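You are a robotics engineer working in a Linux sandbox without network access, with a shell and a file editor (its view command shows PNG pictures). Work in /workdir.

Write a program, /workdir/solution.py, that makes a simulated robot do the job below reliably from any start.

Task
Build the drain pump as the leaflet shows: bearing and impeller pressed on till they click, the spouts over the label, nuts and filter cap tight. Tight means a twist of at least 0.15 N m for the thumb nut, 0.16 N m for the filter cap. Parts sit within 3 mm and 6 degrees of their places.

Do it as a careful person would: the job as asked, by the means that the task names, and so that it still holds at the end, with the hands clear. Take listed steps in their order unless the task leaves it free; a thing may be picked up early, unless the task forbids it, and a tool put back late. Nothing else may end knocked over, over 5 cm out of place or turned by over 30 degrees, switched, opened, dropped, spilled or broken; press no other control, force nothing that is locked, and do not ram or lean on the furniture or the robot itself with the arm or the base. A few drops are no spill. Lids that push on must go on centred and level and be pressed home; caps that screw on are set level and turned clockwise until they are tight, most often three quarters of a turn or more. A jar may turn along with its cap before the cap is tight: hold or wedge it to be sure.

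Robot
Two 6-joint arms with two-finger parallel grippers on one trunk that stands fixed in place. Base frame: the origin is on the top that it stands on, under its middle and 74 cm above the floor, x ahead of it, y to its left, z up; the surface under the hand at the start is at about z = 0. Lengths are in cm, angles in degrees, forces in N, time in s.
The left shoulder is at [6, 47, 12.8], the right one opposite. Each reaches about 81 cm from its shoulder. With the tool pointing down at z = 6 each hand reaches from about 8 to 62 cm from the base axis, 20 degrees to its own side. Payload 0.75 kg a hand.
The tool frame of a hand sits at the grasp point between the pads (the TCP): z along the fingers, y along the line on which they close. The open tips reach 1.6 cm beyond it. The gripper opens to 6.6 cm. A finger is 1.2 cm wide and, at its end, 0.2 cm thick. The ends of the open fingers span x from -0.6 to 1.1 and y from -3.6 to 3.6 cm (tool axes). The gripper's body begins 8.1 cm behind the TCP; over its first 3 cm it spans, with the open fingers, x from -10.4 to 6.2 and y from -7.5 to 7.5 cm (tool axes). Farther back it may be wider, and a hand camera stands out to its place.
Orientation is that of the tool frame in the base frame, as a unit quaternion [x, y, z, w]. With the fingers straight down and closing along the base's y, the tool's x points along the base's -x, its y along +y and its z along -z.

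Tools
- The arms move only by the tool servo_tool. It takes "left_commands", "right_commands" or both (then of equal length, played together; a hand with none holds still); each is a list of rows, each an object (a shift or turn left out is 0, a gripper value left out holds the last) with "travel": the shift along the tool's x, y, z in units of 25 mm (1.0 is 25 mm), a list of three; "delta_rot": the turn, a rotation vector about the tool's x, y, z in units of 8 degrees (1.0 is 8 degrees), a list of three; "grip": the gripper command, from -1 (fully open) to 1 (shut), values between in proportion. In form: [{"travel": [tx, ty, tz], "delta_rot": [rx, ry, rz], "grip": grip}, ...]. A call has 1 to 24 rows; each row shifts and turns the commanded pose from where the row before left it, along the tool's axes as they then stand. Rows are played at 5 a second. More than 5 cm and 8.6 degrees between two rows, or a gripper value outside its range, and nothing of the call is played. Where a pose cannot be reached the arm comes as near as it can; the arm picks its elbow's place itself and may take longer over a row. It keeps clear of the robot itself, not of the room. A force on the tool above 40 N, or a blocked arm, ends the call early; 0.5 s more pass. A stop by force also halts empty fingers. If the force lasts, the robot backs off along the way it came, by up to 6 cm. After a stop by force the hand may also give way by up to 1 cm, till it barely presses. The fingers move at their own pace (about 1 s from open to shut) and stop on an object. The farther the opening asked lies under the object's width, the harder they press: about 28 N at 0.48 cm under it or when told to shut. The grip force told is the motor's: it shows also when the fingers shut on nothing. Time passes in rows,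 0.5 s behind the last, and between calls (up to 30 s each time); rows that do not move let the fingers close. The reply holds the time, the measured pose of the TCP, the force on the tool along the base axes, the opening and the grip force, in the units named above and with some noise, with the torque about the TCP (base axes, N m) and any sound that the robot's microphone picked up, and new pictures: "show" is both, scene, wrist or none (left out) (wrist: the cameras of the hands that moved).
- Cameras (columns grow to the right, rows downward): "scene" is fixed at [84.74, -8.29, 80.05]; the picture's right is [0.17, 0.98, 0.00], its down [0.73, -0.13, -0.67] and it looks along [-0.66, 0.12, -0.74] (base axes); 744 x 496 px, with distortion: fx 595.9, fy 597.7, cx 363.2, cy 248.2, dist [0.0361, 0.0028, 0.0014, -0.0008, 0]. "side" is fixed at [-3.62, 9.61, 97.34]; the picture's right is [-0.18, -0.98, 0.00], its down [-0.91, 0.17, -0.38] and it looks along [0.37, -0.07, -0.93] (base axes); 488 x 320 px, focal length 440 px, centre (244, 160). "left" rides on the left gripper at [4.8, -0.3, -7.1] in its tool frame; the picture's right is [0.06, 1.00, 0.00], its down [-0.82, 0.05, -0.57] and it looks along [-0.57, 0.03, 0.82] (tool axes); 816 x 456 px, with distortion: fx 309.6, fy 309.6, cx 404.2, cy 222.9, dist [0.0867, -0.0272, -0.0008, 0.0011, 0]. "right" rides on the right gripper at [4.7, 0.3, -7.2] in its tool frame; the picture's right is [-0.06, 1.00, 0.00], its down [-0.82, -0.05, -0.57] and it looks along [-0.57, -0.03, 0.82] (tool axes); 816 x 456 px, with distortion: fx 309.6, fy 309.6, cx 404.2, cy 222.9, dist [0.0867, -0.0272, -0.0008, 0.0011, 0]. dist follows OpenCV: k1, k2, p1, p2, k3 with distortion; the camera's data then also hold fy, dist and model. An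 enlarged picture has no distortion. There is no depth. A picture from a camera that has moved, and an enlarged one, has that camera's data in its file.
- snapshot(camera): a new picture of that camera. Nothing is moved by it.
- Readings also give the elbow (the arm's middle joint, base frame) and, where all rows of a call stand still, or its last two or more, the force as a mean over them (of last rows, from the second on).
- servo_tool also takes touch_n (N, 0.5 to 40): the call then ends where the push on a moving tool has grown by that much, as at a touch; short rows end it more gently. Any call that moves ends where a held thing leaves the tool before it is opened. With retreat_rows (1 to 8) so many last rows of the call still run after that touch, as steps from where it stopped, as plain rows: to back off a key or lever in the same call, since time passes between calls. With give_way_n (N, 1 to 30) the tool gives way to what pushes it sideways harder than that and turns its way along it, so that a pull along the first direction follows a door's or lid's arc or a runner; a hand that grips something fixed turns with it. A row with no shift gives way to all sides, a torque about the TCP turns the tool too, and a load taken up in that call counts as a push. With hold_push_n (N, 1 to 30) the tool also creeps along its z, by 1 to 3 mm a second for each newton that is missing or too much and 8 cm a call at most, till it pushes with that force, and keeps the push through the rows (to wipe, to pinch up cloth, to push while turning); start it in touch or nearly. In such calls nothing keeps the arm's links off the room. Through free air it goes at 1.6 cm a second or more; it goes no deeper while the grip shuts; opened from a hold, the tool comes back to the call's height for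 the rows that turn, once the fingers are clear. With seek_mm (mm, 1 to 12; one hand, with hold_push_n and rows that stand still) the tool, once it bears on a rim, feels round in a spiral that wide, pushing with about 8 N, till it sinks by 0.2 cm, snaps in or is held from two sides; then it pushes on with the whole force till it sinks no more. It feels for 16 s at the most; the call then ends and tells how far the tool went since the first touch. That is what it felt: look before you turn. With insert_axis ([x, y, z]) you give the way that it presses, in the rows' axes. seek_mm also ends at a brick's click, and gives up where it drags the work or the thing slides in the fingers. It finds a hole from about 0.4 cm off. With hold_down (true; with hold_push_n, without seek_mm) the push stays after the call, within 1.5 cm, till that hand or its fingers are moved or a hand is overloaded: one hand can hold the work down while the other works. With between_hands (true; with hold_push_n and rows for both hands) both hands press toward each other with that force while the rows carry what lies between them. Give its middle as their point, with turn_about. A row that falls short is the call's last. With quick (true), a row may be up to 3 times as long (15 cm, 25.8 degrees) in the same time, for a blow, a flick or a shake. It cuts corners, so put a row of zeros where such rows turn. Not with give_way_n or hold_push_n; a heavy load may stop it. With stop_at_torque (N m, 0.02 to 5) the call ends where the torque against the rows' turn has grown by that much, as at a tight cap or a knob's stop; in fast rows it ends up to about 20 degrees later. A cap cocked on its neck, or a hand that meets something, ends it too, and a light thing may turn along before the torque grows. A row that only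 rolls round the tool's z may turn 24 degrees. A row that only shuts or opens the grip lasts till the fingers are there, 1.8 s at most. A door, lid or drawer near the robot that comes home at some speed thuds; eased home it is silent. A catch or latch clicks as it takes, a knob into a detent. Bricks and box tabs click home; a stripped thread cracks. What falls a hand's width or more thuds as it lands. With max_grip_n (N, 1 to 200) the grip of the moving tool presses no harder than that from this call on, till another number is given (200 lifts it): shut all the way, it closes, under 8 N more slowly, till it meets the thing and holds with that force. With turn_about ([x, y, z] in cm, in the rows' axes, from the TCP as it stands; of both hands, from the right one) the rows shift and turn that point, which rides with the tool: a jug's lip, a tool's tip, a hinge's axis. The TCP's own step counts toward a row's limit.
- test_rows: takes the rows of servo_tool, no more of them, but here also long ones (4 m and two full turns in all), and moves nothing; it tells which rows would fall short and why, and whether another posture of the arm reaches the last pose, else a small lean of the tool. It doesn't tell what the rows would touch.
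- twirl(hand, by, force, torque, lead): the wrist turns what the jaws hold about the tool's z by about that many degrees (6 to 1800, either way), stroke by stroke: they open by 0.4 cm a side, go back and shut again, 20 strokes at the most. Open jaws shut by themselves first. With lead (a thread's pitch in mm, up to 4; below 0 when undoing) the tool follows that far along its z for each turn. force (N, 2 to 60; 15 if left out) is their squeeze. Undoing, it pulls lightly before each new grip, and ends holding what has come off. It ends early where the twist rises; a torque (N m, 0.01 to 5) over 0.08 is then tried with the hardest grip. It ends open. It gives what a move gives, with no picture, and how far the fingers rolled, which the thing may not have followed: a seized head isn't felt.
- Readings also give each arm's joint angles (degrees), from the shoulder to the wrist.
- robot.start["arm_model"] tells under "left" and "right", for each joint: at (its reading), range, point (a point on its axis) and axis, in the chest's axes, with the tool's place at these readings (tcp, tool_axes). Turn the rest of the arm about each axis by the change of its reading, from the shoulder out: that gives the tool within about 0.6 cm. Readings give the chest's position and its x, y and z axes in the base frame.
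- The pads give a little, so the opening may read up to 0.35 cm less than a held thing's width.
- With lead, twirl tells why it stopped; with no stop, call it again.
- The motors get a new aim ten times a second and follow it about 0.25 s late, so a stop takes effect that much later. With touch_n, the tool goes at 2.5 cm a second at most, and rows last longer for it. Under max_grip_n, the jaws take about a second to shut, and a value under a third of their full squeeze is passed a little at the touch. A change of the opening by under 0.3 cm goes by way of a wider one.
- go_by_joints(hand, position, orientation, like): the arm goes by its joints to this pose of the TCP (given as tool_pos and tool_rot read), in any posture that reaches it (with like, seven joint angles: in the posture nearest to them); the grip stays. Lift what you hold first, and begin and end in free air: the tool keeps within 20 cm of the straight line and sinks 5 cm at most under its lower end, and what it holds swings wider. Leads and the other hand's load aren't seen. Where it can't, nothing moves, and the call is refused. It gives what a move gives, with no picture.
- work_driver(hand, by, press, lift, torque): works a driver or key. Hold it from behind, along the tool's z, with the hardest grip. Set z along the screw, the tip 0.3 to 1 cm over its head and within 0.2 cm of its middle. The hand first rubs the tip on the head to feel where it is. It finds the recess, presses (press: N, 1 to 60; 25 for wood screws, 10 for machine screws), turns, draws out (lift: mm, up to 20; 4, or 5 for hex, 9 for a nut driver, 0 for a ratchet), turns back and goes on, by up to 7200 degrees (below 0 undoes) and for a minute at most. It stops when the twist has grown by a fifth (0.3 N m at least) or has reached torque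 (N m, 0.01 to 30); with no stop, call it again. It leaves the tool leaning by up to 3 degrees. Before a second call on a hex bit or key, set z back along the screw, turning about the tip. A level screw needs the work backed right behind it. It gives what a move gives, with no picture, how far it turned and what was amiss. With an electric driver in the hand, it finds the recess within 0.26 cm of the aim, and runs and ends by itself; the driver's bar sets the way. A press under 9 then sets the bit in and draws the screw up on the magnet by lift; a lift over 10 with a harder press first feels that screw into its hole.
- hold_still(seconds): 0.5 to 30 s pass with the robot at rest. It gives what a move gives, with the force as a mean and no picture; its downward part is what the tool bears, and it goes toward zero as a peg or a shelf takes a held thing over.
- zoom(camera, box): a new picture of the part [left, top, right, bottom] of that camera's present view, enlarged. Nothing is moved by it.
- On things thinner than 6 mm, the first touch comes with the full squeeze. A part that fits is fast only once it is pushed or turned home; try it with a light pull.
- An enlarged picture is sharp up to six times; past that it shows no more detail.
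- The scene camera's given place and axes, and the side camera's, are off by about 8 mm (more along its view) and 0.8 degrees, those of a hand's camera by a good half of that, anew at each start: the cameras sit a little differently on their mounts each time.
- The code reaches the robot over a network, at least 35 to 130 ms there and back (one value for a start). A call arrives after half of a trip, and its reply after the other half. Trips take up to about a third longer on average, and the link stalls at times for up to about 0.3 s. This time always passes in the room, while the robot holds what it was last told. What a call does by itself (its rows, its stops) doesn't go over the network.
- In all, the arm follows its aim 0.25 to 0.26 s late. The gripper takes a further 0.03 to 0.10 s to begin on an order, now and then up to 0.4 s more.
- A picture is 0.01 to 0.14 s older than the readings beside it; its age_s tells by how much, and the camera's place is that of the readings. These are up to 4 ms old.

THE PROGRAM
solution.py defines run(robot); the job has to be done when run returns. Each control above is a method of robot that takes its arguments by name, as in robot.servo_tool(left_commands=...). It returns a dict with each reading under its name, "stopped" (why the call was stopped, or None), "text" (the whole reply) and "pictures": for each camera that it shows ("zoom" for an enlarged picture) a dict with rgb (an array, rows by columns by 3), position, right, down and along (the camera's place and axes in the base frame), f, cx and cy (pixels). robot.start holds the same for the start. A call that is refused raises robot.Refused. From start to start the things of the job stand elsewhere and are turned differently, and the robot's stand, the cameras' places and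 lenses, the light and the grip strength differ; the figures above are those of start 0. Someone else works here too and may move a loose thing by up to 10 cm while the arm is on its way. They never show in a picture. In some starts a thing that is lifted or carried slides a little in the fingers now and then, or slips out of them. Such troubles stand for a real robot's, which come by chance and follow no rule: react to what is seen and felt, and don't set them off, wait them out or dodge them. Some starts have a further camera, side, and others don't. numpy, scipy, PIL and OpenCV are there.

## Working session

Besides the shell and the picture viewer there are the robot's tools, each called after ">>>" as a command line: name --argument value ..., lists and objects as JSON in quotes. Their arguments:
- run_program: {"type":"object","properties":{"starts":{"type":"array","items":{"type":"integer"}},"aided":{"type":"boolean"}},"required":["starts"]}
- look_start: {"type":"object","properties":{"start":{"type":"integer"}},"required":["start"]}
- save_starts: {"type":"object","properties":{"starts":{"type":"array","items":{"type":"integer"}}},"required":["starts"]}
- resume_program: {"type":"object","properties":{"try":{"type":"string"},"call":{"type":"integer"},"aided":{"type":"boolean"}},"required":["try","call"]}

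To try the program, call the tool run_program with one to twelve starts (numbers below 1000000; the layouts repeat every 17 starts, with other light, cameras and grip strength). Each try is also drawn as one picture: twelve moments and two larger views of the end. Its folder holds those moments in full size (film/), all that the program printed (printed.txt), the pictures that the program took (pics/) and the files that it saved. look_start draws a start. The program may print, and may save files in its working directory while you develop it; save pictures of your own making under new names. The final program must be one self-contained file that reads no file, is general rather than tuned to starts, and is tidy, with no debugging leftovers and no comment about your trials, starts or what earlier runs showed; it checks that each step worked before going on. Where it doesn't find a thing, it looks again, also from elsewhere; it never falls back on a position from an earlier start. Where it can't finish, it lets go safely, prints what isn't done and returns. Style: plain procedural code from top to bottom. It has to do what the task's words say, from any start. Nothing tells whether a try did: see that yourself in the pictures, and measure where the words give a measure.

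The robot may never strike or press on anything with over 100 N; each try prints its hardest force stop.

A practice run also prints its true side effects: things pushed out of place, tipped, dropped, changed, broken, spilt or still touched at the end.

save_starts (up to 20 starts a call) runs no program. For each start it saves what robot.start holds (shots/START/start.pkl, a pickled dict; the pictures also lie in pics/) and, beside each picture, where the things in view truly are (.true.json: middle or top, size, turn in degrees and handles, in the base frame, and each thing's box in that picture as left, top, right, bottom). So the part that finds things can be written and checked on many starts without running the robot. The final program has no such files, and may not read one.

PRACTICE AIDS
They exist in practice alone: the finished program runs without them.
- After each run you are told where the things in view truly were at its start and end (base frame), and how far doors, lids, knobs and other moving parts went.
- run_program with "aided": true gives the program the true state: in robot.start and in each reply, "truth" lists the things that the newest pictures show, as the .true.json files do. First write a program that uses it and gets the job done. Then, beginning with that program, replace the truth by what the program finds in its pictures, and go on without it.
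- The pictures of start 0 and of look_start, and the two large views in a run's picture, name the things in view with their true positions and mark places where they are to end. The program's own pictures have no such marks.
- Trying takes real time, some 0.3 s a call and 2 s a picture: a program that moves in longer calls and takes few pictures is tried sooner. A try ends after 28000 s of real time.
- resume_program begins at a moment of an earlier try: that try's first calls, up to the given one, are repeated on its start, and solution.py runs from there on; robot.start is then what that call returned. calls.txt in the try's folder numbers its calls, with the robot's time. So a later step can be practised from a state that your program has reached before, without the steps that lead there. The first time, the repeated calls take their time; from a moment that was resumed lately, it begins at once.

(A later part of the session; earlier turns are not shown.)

```bash
cd /workdir && ls && wc -l src/*.py exp/*.py
```

```text
cal.pkl
dev.py
dimfit.py
exp
lg.sh
mont.py
motor_fit.pkl
pics
pmodels.py
runs
shots
solution.py
src
start0
t1.py
t2.py
t3.py
t4.py
t5.py
t6.py
t7.py
t8.py
tv.py
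   88 src/a_head.py
  111 src/b_geom.py
   86 src/c_models.py
  180 src/d_fit.py
  179 src/e_arm.py
  207 src/f_see.py
   76 src/g_room.py
   74 src/h_hand.py
   65 src/i_fit.py
   28 src/kin0.py
   28 src/mot0.py
   55 src/trace.py
   27 exp/cal1.py
   54 exp/e1.py
   80 exp/e2.py
   27 exp/e3.py
   39 exp/e4.py
   15 exp/e5.py
   40 exp/e6.py
   26 exp/e7.py
   19 exp/id1.py
   53 exp/lib2.py
    6 exp/lib4.py
   25 exp/look1.py
 1588 total
```

```bash
cd /workdir && cat src/a_head.py src/b_geom.py src/c_models.py src/d_fit.py
```

```text
"""Builds the drain pump: rotor, bearing, impeller, seal ring, housing, thumb nuts, filter and cap.

Every part is located by fitting a 3-D model of its edges to the pictures. Lengths are in cm, angles in degrees;
a pose is a 4 x 4 matrix.
"""
import cv2
import numpy as np
from scipy.ndimage import gaussian_filter1d
from scipy.spatial import ConvexHull
from scipy.spatial.transform import Rotation

UP = np.array([0.0, 0.0, 1.0])


# ---------------------------------------------------------------- poses

def shift(x=0.0, y=0.0, z=0.0):
    pose = np.eye(4)
    pose[:3, 3] = x, y, z
    return pose


def turn(axis, degrees):
    i, j = {'x': (1, 2), 'y': (2, 0), 'z': (0, 1)}[axis]
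    pose = np.eye(4)
    pose[i, i] = pose[j, j] = np.cos(np.radians(degrees))
    pose[j, i] = np.sin(np.radians(degrees))
    pose[i, j] = -pose[j, i]
    return pose


def unit(vector):
    return np.asarray(vector, float) / (np.linalg.norm(vector, axis=-1, keepdims=True) + 1e-12)


def inverse(pose):
    result = np.eye(4)
    result[:3, :3] = pose[:3, :3].T
    result[:3, 3] = -pose[:3, :3].T @ pose[:3, 3]
    return result


def apply(pose, points):
    return np.asarray(points, float) @ pose[:3, :3].T + pose[:3, 3]


def nudged(pose, step):
    """The pose shifted by step[:3] and turned about its own origin by the rotation vector step[3:] (radians)."""
    result = pose.copy()
    result[:3, :3] = Rotation.from_rotvec(step[3:]).as_matrix() @ pose[:3, :3]
    result[:3, 3] += step[:3]
    return result


def step_between(start, end):
    return np.r_[end[:3, 3] - start[:3, 3], Rotation.from_matrix(end[:3, :3] @ start[:3, :3].T).as_rotvec()]


def cross_matrix(v):
    return np.array([[0, -v[2], v[1]], [v[2], 0, -v[0]], [-v[1], v[0], 0.0]])


def wrapped(angle, period=360.0):
    return (angle + period / 2) % period - period / 2


def angle_between(a, b):
    return np.degrees(np.arctan2(np.linalg.norm(np.cross(a, b)), np.dot(a, b)))


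def heading(vector):
    return np.degrees(np.arctan2(vector[1], vector[0]))


def tilt(pose):
    return angle_between(pose[:3, 2], UP)


def swung(pose, old, new):
    """The pose turned about its origin by the least rotation that takes the direction old to new."""
    return nudged(pose, np.r_[0, 0, 0, unit(np.cross(old, new)) * np.radians(angle_between(old, new))])


def spread(across, height, lean, spin):
    """Covariance of a pose from its standard deviations in cm and degrees."""
    return np.diag(np.r_[across, across, height, np.radians([lean, lean, spin])] ** 2)


# ---------------------------------------------------------------- solids and their visible edges

def lathe(profile, place=np.eye(4), smooth=()):
    """A turned solid; the profile runs through (radius, height) with the material on its left."""
    return {'profile': np.array(profile, float), 'place': place, 'smooth': smooth}


def block(corners, place=np.eye(4), drawn=True):
    """The convex solid spanned by the corners, with its planes and its sharp edges."""
    points = apply(place, corners)
    hull = ConvexHull(points)
    edges = []
    for face, neighbours in enumerate(hull.neighbors):
        for other in neighbours:
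            if drawn and other > face and hull.equations[face, :3] @ hull.equations[other, :3] < 0.85:
                edges.append(sorted(set(hull.simplices[face]) & set(hull.simplices[other])))
    return {'planes': np.unique(hull.equations.round(6), axis=0), 'edges': [points[edge] for edge in sorted(edges)],
            'corners': points}


def box(xs, ys, zs, place=np.eye(4), drawn=True):
    return block([(x, y, z) for x in xs for y in ys for z in zs], place, drawn)


def fractions(length, spacing, least=1):
    count = max(least, int(round(length / spacing)))
    return (np.arange(count) + 0.5) / count


def make_model(solids, spacing):
    """Collects the solids and samples points and tangents along their sharp edges."""
    points, tangents = [np.zeros((0, 3))], [np.zeros((0, 3))]
    for solid in solids:
        for a, b in solid.get('edges', ()):
            along = fractions(np.linalg.norm(b - a), spacing)[:, None]
            points.append(a + along * (b - a))
            tangents.append(np.tile(unit(b - a), (len(along), 1)))
        for index, (radius, height) in enumerate(solid.get('profile', ())):
            closing = index > 0 and np.allclose(solid['profile'][0], (radius, height))
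            if radius > 0 and index not in solid['smooth'] and not closing:
                angle = 2 * np.pi * fractions(2 * np.pi * radius, spacing, 12)
                cos, sin, zero = np.cos(angle), np.sin(angle), np.zeros(len(angle))
                points.append(apply(solid['place'], np.c_[radius * cos, radius * sin, zero + height]))
                tangents.append(np.c_[-sin, cos, zero] @ solid['place'][:3, :3].T)
    return {'solids': solids, 'spacing': spacing, 'points': np.vstack(points), 'tangents': np.vstack(tangents)}


def hides(model, eye, points):
    """Which of the points (in the model's frame) the model hides from the eye."""
    hidden = np.zeros(len(points), bool)
    reach = np.linalg.norm(eye - points, axis=1, keepdims=True)
    rays = (eye - points) / reach
    with np.errstate(divide='ignore', invalid='ignore'):
        for solid in model['solids']:
            if 'planes' in solid:
                normals, offsets = solid['planes'][:, :3], solid['planes'][:, 3]
                rate = rays @ normals.T + 1e-12
                crossing = -(points @ normals.T + offsets + 0.004) / rate
                enter = np.where(rate < 0, crossing, 0).max(axis=1, initial=0)
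                hidden |= enter < np.minimum(np.where(rate > 0, crossing, np.inf).min(axis=1), reach[:, 0])
                continue
            p, d = apply(inverse(solid['place']), points), rays @ solid['place'][:3, :3]
            (r0, z0), (dr, dz) = solid['profile'][:-1].T, np.diff(solid['profile'], axis=0).T
            flat = np.abs(dz) < 1e-6
            slope = dr / np.where(flat, 1, dz)
            radius, growth = r0 + slope * (p[:, 2:] - z0), slope * d[:, 2:]
            a = d[:, :1] ** 2 + d[:, 1:2] ** 2 - growth ** 2
            b = p[:, :1] * d[:, :1] + p[:, 1:2] * d[:, 1:2] - radius * growth
            root = np.sqrt(b * b - a * (p[:, :1] ** 2 + p[:, 1:2] ** 2 - radius ** 2))
            for sign in (-1, 1):
                t = np.where(flat, (z0 - p[:, 2:]) / d[:, 2:], (-b + sign * root) / a)
                r = np.hypot(p[:, :1] + t * d[:, :1], p[:, 1:2] + t * d[:, 1:2])
                along = np.where(flat, (r - r0) / dr, (p[:, 2:] + t * d[:, 2:] - z0) / dz)
                hidden |= ((t > 0.02) & (t < reach) & (along >= 0) & (along <= 1)).any(axis=1)
    return hidden


def outlines(model, eye):
    """Points and tangents where the turned surfaces curve out of sight."""
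    points, tangents = [np.zeros((0, 3))], [np.zeros((0, 3))]
    for solid in model['solids']:
        if 'profile' not in solid:
            continue
        x, y, z = apply(inverse(solid['place']), eye)
        for (r0, z0), (r1, z1) in zip(solid['profile'][:-1], solid['profile'][1:]):
            if z1 - z0 < 0.15 or max(r0, r1) == 0:
                continue
            cosine = (r0 + (r1 - r0) / (z1 - z0) * (z - z0)) / max(np.hypot(x, y), 1e-6)
            for sign in (-1, 1) if abs(cosine) < 0.95 else ():
                angle = np.arctan2(y, x) + sign * np.arccos(cosine)
                a, b = apply(solid['place'], [(r * np.cos(angle), r * np.sin(angle), h) for r, h in ((r0, z0), (r1, z1))])
                along = fractions(z1 - z0, model['spacing'])[:, None]
                points.append(a + along * (b - a))
                tangents.append(np.tile(unit(b - a), (len(along), 1)))
    return np.vstack(points), np.vstack(tangents)


def visible_edges(model, pose, view, screens=(), margin=3):
    """The model's edge points and tangents (its own frame) that the view shows past the screening (model, pose) pairs."""
    eye = apply(inverse(pose), view['pose'][:3, 3])
    points, tangents = (np.vstack(pair) for pair in zip((model['points'], model['tangents']), outlines(model, eye)))
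    keep = np.abs((unit(eye - points) * tangents).sum(axis=1)) < 0.97
    if margin is not None:
        keep &= in_view(view, apply(pose, points), margin)
    points, tangents = points[keep], tangents[keep]
    for screen, place in [(model, pose), *screens]:
        keep = ~hides(screen, apply(inverse(place), view['pose'][:3, 3]), apply(inverse(place) @ pose, points))
        points, tangents = points[keep], tangents[keep]
    return points, tangents


# ---------------------------------------------------------------- the parts of the kit

POST_CIRCLE = 5.6
POSTS = [turn('z', angle) @ shift(y=POST_CIRCLE) for angle in (0, 120, 240)]


def motor_solids():
    """The origin lies under the bore; the label faces -y."""
    corners = [(5.8, 6.2), (-5.8, 6.2), (-5.8, -4.0), (5.8, -4.0)]
    plate = [(x + 0.78 * np.cos(a), y + 0.78 * np.sin(a), z) for k, (x, y) in enumerate(corners)
             for a in np.radians(90 * k + np.arange(0, 91, 22.5)) for z in (0.03, 0.28)]
    solids = [block(plate),
              lathe([(0, 4.0), (3.7, 4.0), (3.7, 4.59), (2.7, 4.59), (2.7, 5.28), (2.58, 5.4), (2.39, 5.4), (2.39, 4.59),
                     (1.065, 4.59), (1.065, 0.4), (0, 0.4)], smooth=(9,)),
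              box((-2.2, 2.2), (-2, 2), (0.3, 3.9), drawn=False),
              box((-3.1, 3.1), (-4.0, -1.2), (0.3, 3.4), drawn=False),
              box((-2.44, 2.44), (-4.78, -4.03), (0.3, 2.84))]
    for post in POSTS:
        solids.append(lathe([(0.59, 0.3), (0.59, 7.63), (0.293, 7.63), (0.293, 9.2), (0.193, 9.3), (0, 9.3)], post, (3,)))
        solids.append(box((-0.385, 0.385), (-2.0, -0.4), (4.02, 4.585), post))
    return solids


def housing_solids(place):
    """The spouts face -y."""
    solids = [lathe([(0, 0.06), (3.5, 0.06), (3.5, 3.33), (3.3, 3.5), (2.5, 3.5), (2.5, 7.59), (1.98, 7.59), (1.98, 3.5),
                     (1.25, 3.5), (1.25, 0.5), (0, 0.5)], place, (3, 7, 9))]
    for post in (place @ post for post in POSTS):
        solids.append(lathe([(0.354, 3.1), (1.005, 3.1), (1.005, 3.47), (0.354, 3.47), (0.354, 3.1)], post))
        solids.append(box((-0.79, 0.79), (-2.5, -0.6), (3.105, 3.465), post))
        solids.append(box((-0.76, 0.76), (-2.5, -0.6), (3.05, 3.52), post, drawn=False))
    for height, radius, end in ((5.1, 1.4, 6.2), (1.8, 1.0, 6.77)):
        solids.append(lathe([(radius, 2.2), (radius, end - 0.62), (radius + 0.12, end - 0.6), (radius, end),
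                             (radius - 0.21, end), (radius - 0.21, 2.2)], place @ shift(z=height) @ turn('x', 90),
                            (0, 1, 5)))
    return solids


MODELS = {
    'motor': make_model(motor_solids(), 0.25),
    'rotor': make_model([lathe([(0, 0.03), (0.945, 0.03), (0.945, 3.55), (0.298, 3.56), (0.298, 6.12), (0.208, 6.2),
                                (0, 6.2)], smooth=(4,))], 0.1),
    'bearing': make_model([lathe([(0.33, 0), (1.0, 0), (1.0, 0.36), (1.395, 0.36), (1.395, 1.12), (1.315, 1.2),
                                  (0.33, 1.2), (0.33, 0)])], 0.08),
    'impeller': make_model([lathe([(0, 0.03), (1.7, 0.03), (1.7, 0.285), (0.6, 0.285), (0.6, 1.57), (0, 1.57)])]
                           + [box((0.4, 1.695), (-0.113, 0.113), (0.285, 1.51), turn('z', a)) for a in (0, 90, 180, 270)], 0.1),
    'ring': make_model([lathe([(2.755, 0.07), (3.1, 0.07), (3.1, 0.43), (2.755, 0.43), (2.755, 0.07)])], 0.2),
    'housing': make_model(housing_solids(shift()), 0.2),
    'nut': make_model([lathe([(0.33, 0), (0.7, 0), (0.7, 0.4), (1.1, 0.4), (1.1, 1.52), (1.02, 1.6), (0.33, 1.6),
                              (0.33, 0)])], 0.07),
    'filter': make_model([lathe([(0, 0), (1.754, 0), (1.754, 0.3), (1.754, 3.48), (1.9, 3.48), (1.9, 3.83), (0, 3.83)]),
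                          box((-1.09, 1.09), (-0.23, 0.23), (3.83, 5.2))], 0.12),
    'cap': make_model([lathe([(0, 0.05), (2.85, 0.05), (2.85, 2.58), (2.73, 2.7), (0, 2.7)]),
                       box((-2.08, 2.08), (-0.38, 0.38), (2.7, 3.76))], 0.15),
}
HOUSED_MOTOR = make_model(motor_solids() + housing_solids(shift(z=4.56)), 0.25)
SYMMETRY = {'motor': 360, 'rotor': 0, 'bearing': 0, 'impeller': 90, 'ring': 0, 'housing': 360, 'nut': 0, 'filter': 180,
            'cap': 180}
TIP = np.array([0.3, 0.0, 1.6])


def finger_corners(gap, side, length):
    """A finger's near and far, inner and outer corners at a length behind its tip, in the tool frame."""
    return [(x, side * (gap / 2 + y), TIP[2] - length) for x in (TIP[0] + 0.515 + 0.19 * length, TIP[0] - 0.515 - 0.355 * length)
            for y in (0.097 * length, 0.08 + 0.47 * length)]


def finger_outline(gap):
    """The finger edges that stand out against the board in the hand's own camera."""
    edges = []
    for side in (-1, 1):
        tip, back = np.array(finger_corners(gap, side, 0)), np.array(finger_corners(gap, side, 3))
        edges += [(tip[0], tip[2]), (tip[1], back[1]), (tip[2], back[2])]
    return make_model([{'edges': edges}], 0.1) | {'solids': []}


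def finger_screen(gap):
    """What the fingers hide from the hand's own camera."""
    solids = []
    for side in (-1, 1):
        solids.append(block(finger_corners(gap - 0.08, side, -0.06) + finger_corners(gap, side, 7.5), shift(x=0.03), False))
        solids.append(block([(x, side * (gap / 2 + y), z) for x, z in ((1.5, -2.0), (2.6, -3.6), (2.6, -7.5), (-2, -7.5))
                             for y in (0.5, 5)], drawn=False))
    return make_model(solids, 1)


# ---------------------------------------------------------------- fitting models to pictures

def camera_pose(picture):
    pose = shift(*picture['position'])
    pose[:3, :3] = Rotation.from_matrix(np.c_[picture['right'], picture['down'], picture['along']]).as_matrix()
    return pose


def make_view(picture):
    """An undistorted picture with its camera's data and the level of its grain."""
    image = np.asarray(picture['rgb'], np.float32)
    f, centre = float(picture['f']), np.array([picture['cx'], picture['cy']], float) - 0.5
    if picture.get('dist') is not None:
        lens = np.array([[f, 0, centre[0]], [0, picture.get('fy', f), centre[1]], [0, 0, 1]])
        plain = np.array([[f, 0, centre[0]], [0, f, centre[1]], [0, 0, 1]])
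        maps = cv2.initUndistortRectifyMap(lens, np.asarray(picture['dist'], float), None, plain, image.shape[1::-1],
                                           cv2.CV_32FC1)
        image = cv2.remap(image, *maps, cv2.INTER_LINEAR, borderMode=cv2.BORDER_REPLICATE)
    soft = cv2.GaussianBlur(image, (0, 0), 1.0)
    grain = np.percentile(np.linalg.norm(soft[:, 2:] - soft[:, :-2], axis=2)[::3, ::3], 50) / 2
    return {'image': image, 'pose': camera_pose(picture), 'f': f, 'centre': centre, 'grain': max(grain, 0.3),
            'size': np.array(image.shape[1::-1]), 'fields': {}, 'screens': []}


def project(view, points):
    local = apply(inverse(view['pose']), points)
    return view['centre'] + view['f'] * local[..., :2] / np.maximum(local[..., 2:], 0.1)


def in_view(view, points, margin=0):
    pixels = project(view, points)
    return ((pixels >= margin) & (pixels <= view['size'] - 1 - margin)).all(axis=-1)


def sight_line(view, pixel):
    return view['pose'][:3, :3] @ unit(np.r_[(np.asarray(pixel) - view['centre']) / view['f'], 1])


def at_height(view, pixel, height):
    eye, ray = view['pose'][:3, 3], sight_line(view, pixel)
    return eye + ray * (height - eye[2]) / min(ray[2], -1e-3)


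def edge_pixels(view, pose, points, tangents):
    """Pixels and unit normals of edge points."""
    pixels = project(view, apply(pose, points))
    along = unit(project(view, apply(pose, points + 0.01 * tangents)) - pixels)
    return pixels, np.c_[-along[:, 1], along[:, 0]]


def sample(image, pixels):
    pixels = pixels.astype(np.float32)
    return cv2.remap(image, pixels[..., 0], pixels[..., 1], cv2.INTER_LINEAR, borderMode=cv2.BORDER_REPLICATE)


def edges_across(view, pixels, normals, reach):
    """Offsets along the normals and weights of the clearest edges within reach of each pixel."""
    offsets = np.arange(-reach - 3, reach + 4)
    line = pixels[:, None] + offsets[None, :, None] * normals[:, None]
    side = np.c_[normals[:, 1], -normals[:, 0]][:, None]
    strips = [sample(view['image'], line + k * side) for k in (-3, -1.5, 0, 1.5, 3)]
    across = np.linalg.norm(gaussian_filter1d(sum(strips) / 5, 1.0, axis=1, order=1), axis=2)
    along = np.linalg.norm(gaussian_filter1d((strips[3] + strips[4] - strips[0] - strips[1]) / 9, 1.0, axis=1), axis=2)
    left, mid, right = across[:, 2:-4], across[:, 3:-3], across[:, 4:-2]
    clear = np.maximum(mid - 1.5 * along[:, 3:-3] - 0.6 * view['grain'], 0) * ((mid > left) & (mid >= right))
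    best = np.argsort(-clear, axis=1)[:, :5]
    left, mid, right, clear = (np.take_along_axis(v, best, axis=1) for v in (left, mid, right, clear))
    places = best - reach + np.clip(0.5 * (left - right) / np.minimum(left - 2 * mid + right, -1e-6), -0.5, 0.5)
    return places, clear / (clear + 1.2 * view['grain'])


def edge_jacobian(view, pose, points, normals):
    """How far each edge point moves along its normal (pixels) for a step of the pose."""
    world = apply(pose, points)
    local = apply(inverse(view['pose']), world)
    slope = np.c_[normals, -(normals * local[:, :2]).sum(axis=1) / local[:, 2]] * view['f'] / local[:, 2:]
    slope = slope @ view['pose'][:3, :3].T
    return np.c_[slope, np.cross(world - pose[:3, 3], slope)]


def refine(model, pose, prior, covariance, view, screens=(), reaches=(12, 6, 3)):
    """Pulls the model's edges onto those of the picture; gives the pose, its information matrix and the share matched."""
    stiffness = np.linalg.inv(covariance)
    fit = {'pose': pose, 'information': np.zeros((6, 6)), 'score': 0.0, 'count': 0}
    for reach in reaches:
        points, tangents = visible_edges(model, pose, view, [*view['screens'], *screens])
        if len(points) < 12:
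            return fit
        pixels, normals = edge_pixels(view, pose, points, tangents)
        places, weights = edges_across(view, pixels, normals, reach)
        jacobian = edge_jacobian(view, pose, points, normals)
        away, step = step_between(prior, pose), np.zeros(6)
        for sigma in np.geomspace(reach / 2.2, max(reach / 8, 0.7), 12):
            misses = places - (jacobian @ step)[:, None]
            pull = weights * np.exp(-0.5 * (misses / sigma) ** 2)
            total = pull.sum(axis=1)
            trust = total / (total + 0.15) * min(1.0, 60 / len(points)) / sigma ** 2
            information = jacobian.T @ (jacobian * trust[:, None])
            wanted = (pull * places).sum(axis=1) / (total + 1e-9)
            step = np.linalg.solve(information + stiffness, jacobian.T @ (trust * wanted) - stiffness @ away)
        pose = nudged(pose, step)
        matched = (weights * np.exp(-0.5 * ((places - (jacobian @ step)[:, None]) / 1.2) ** 2)).max(axis=1)
        fit = {'pose': pose, 'information': information, 'score': matched.mean(), 'count': len(points)}
    return fit


def edge_field(view, scale):
    """Edge directions (as doubled angles) of the reduced picture, each with a strength between 0 and 1."""
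    if scale not in view['fields']:
        image = cv2.resize(view['image'], None, fx=1 / scale, fy=1 / scale, interpolation=cv2.INTER_AREA)
        image = cv2.GaussianBlur(image, (0, 0), 0.8)
        gx, gy = (cv2.Scharr(image, cv2.CV_32F, *order) / 32 for order in ((1, 0), (0, 1)))
        power = (gx * gx + gy * gy).sum(axis=2)
        floor = (2.2 * view['grain'] / scale ** 0.5) ** 2 + (0.025 * image.mean(axis=2)) ** 2
        weight = 1 / (power + floor + 0.5 * cv2.GaussianBlur(power, (0, 0), 2.5))
        view['fields'][scale] = np.dstack([(gx * gx - gy * gy).sum(axis=2) * weight,
                                           2 * (gx * gy).sum(axis=2) * weight]).astype(np.float32)
    return view['fields'][scale]


def direction_maps(view, scale):
    """For each of twelve directions, how well the edge at each pixel of the reduced picture agrees with it."""
    if ('maps', scale) not in view['fields']:
        field = edge_field(view, scale)
        strength = np.linalg.norm(field, axis=2)
        maps = []
        for angle in np.arange(12) * np.pi / 6:
            agreement = np.maximum(field @ np.float32([np.cos(angle), np.sin(angle)]), 0) / (strength + 1e-6)
            maps.append(cv2.GaussianBlur(strength * (agreement ** 4 - 0.15), (0, 0), 0.7))
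        view['fields']['maps', scale] = np.stack(maps)
    return view['fields']['maps', scale]


def slide_scores(view, pixels, normals, scale, low, high):
    """How well the edge points match when slid by each offset from low to high (pixels of the reduced picture)."""
    maps = direction_maps(view, scale)
    cells = np.round((pixels + 0.5) / scale - 0.5).astype(int)
    bins = np.round(np.arctan2(normals[:, 1], normals[:, 0]) * 12 / np.pi).astype(int) % 12
    entries = np.unique(np.c_[cells, bins], axis=0)
    entries = entries[np.linspace(0, len(entries) - 1, min(len(entries), 300)).astype(int)]
    scores = np.zeros((high[1] - low[1] + 1, high[0] - low[0] + 1), np.float32)
    for x, y, direction in entries:
        x0, y0 = max(x + low[0], 0), max(y + low[1], 0)
        patch = maps[direction, y0:max(y + high[1] + 1, 0), x0:max(x + high[0] + 1, 0)]
        scores[y0 - y - low[1]:, x0 - x - low[0]:][:patch.shape[0], :patch.shape[1]] += patch
    return scores / max(len(entries), 1)


def peaks(scores, count, apart):
    """The best local maxima as (value, (column, row))."""
    rows, columns = np.nonzero(scores >= cv2.dilate(scores, np.ones((2 * apart + 1,) * 2, np.uint8)))
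    order = np.argsort(-scores[rows, columns])[:count]
    return [(float(scores[rows[k], columns[k]]), np.array([columns[k], rows[k]])) for k in order]


def search(model, guesses, covariance, view, slack, screens=(), keep=4):
    """The best fit of the model among the guessed poses, each slid across the picture by up to slack (cm)."""
    eye = view['pose'][:3, 3]
    middle, extent = model['points'].mean(axis=0), np.ptp(model['points'], axis=0)[:2].mean()
    per_cm = view['f'] / np.linalg.norm(apply(guesses[0], middle) - eye)
    scale = int(np.clip(round(per_cm * extent ** 0.5 / 32), 1, 8))
    reach = int(np.ceil(slack * per_cm / scale))
    found = []
    for guess in guesses:
        screening = [*view['screens'], *screens] if slack < 1 else screens
        points, tangents = visible_edges(model, guess, view, screening, -reach * scale // 2)
        if len(points) < 12:
            continue
        scores = slide_scores(view, *edge_pixels(view, guess, points, tangents), scale, (-reach, -reach), (reach, reach))
        centre = apply(guess, middle)
        for value, cell in peaks(scores, 2, 2):
            sideways = cross_matrix(sight_line(view, project(view, centre) + (cell - reach) * scale))
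            gain = covariance[:3, :3] @ sideways.T @ np.linalg.pinv(sideways @ covariance[:3, :3] @ sideways.T, 1e-6)
            found.append((value, shift(*gain @ sideways @ (eye - centre)) @ guess))
    found.sort(key=lambda entry: -entry[0])
    fits = [refine(model, pose, pose, covariance, view, screens, (2 * scale + 4, scale + 4, 4, 3)) for _, pose in found[:keep]]
    nothing = {'pose': guesses[0], 'information': np.zeros((6, 6)), 'score': 0.0, 'count': 0}
    return max(fits, key=lambda fit: fit['score'] * fit['count'] / (fit['count'] + 30), default=nothing)
```

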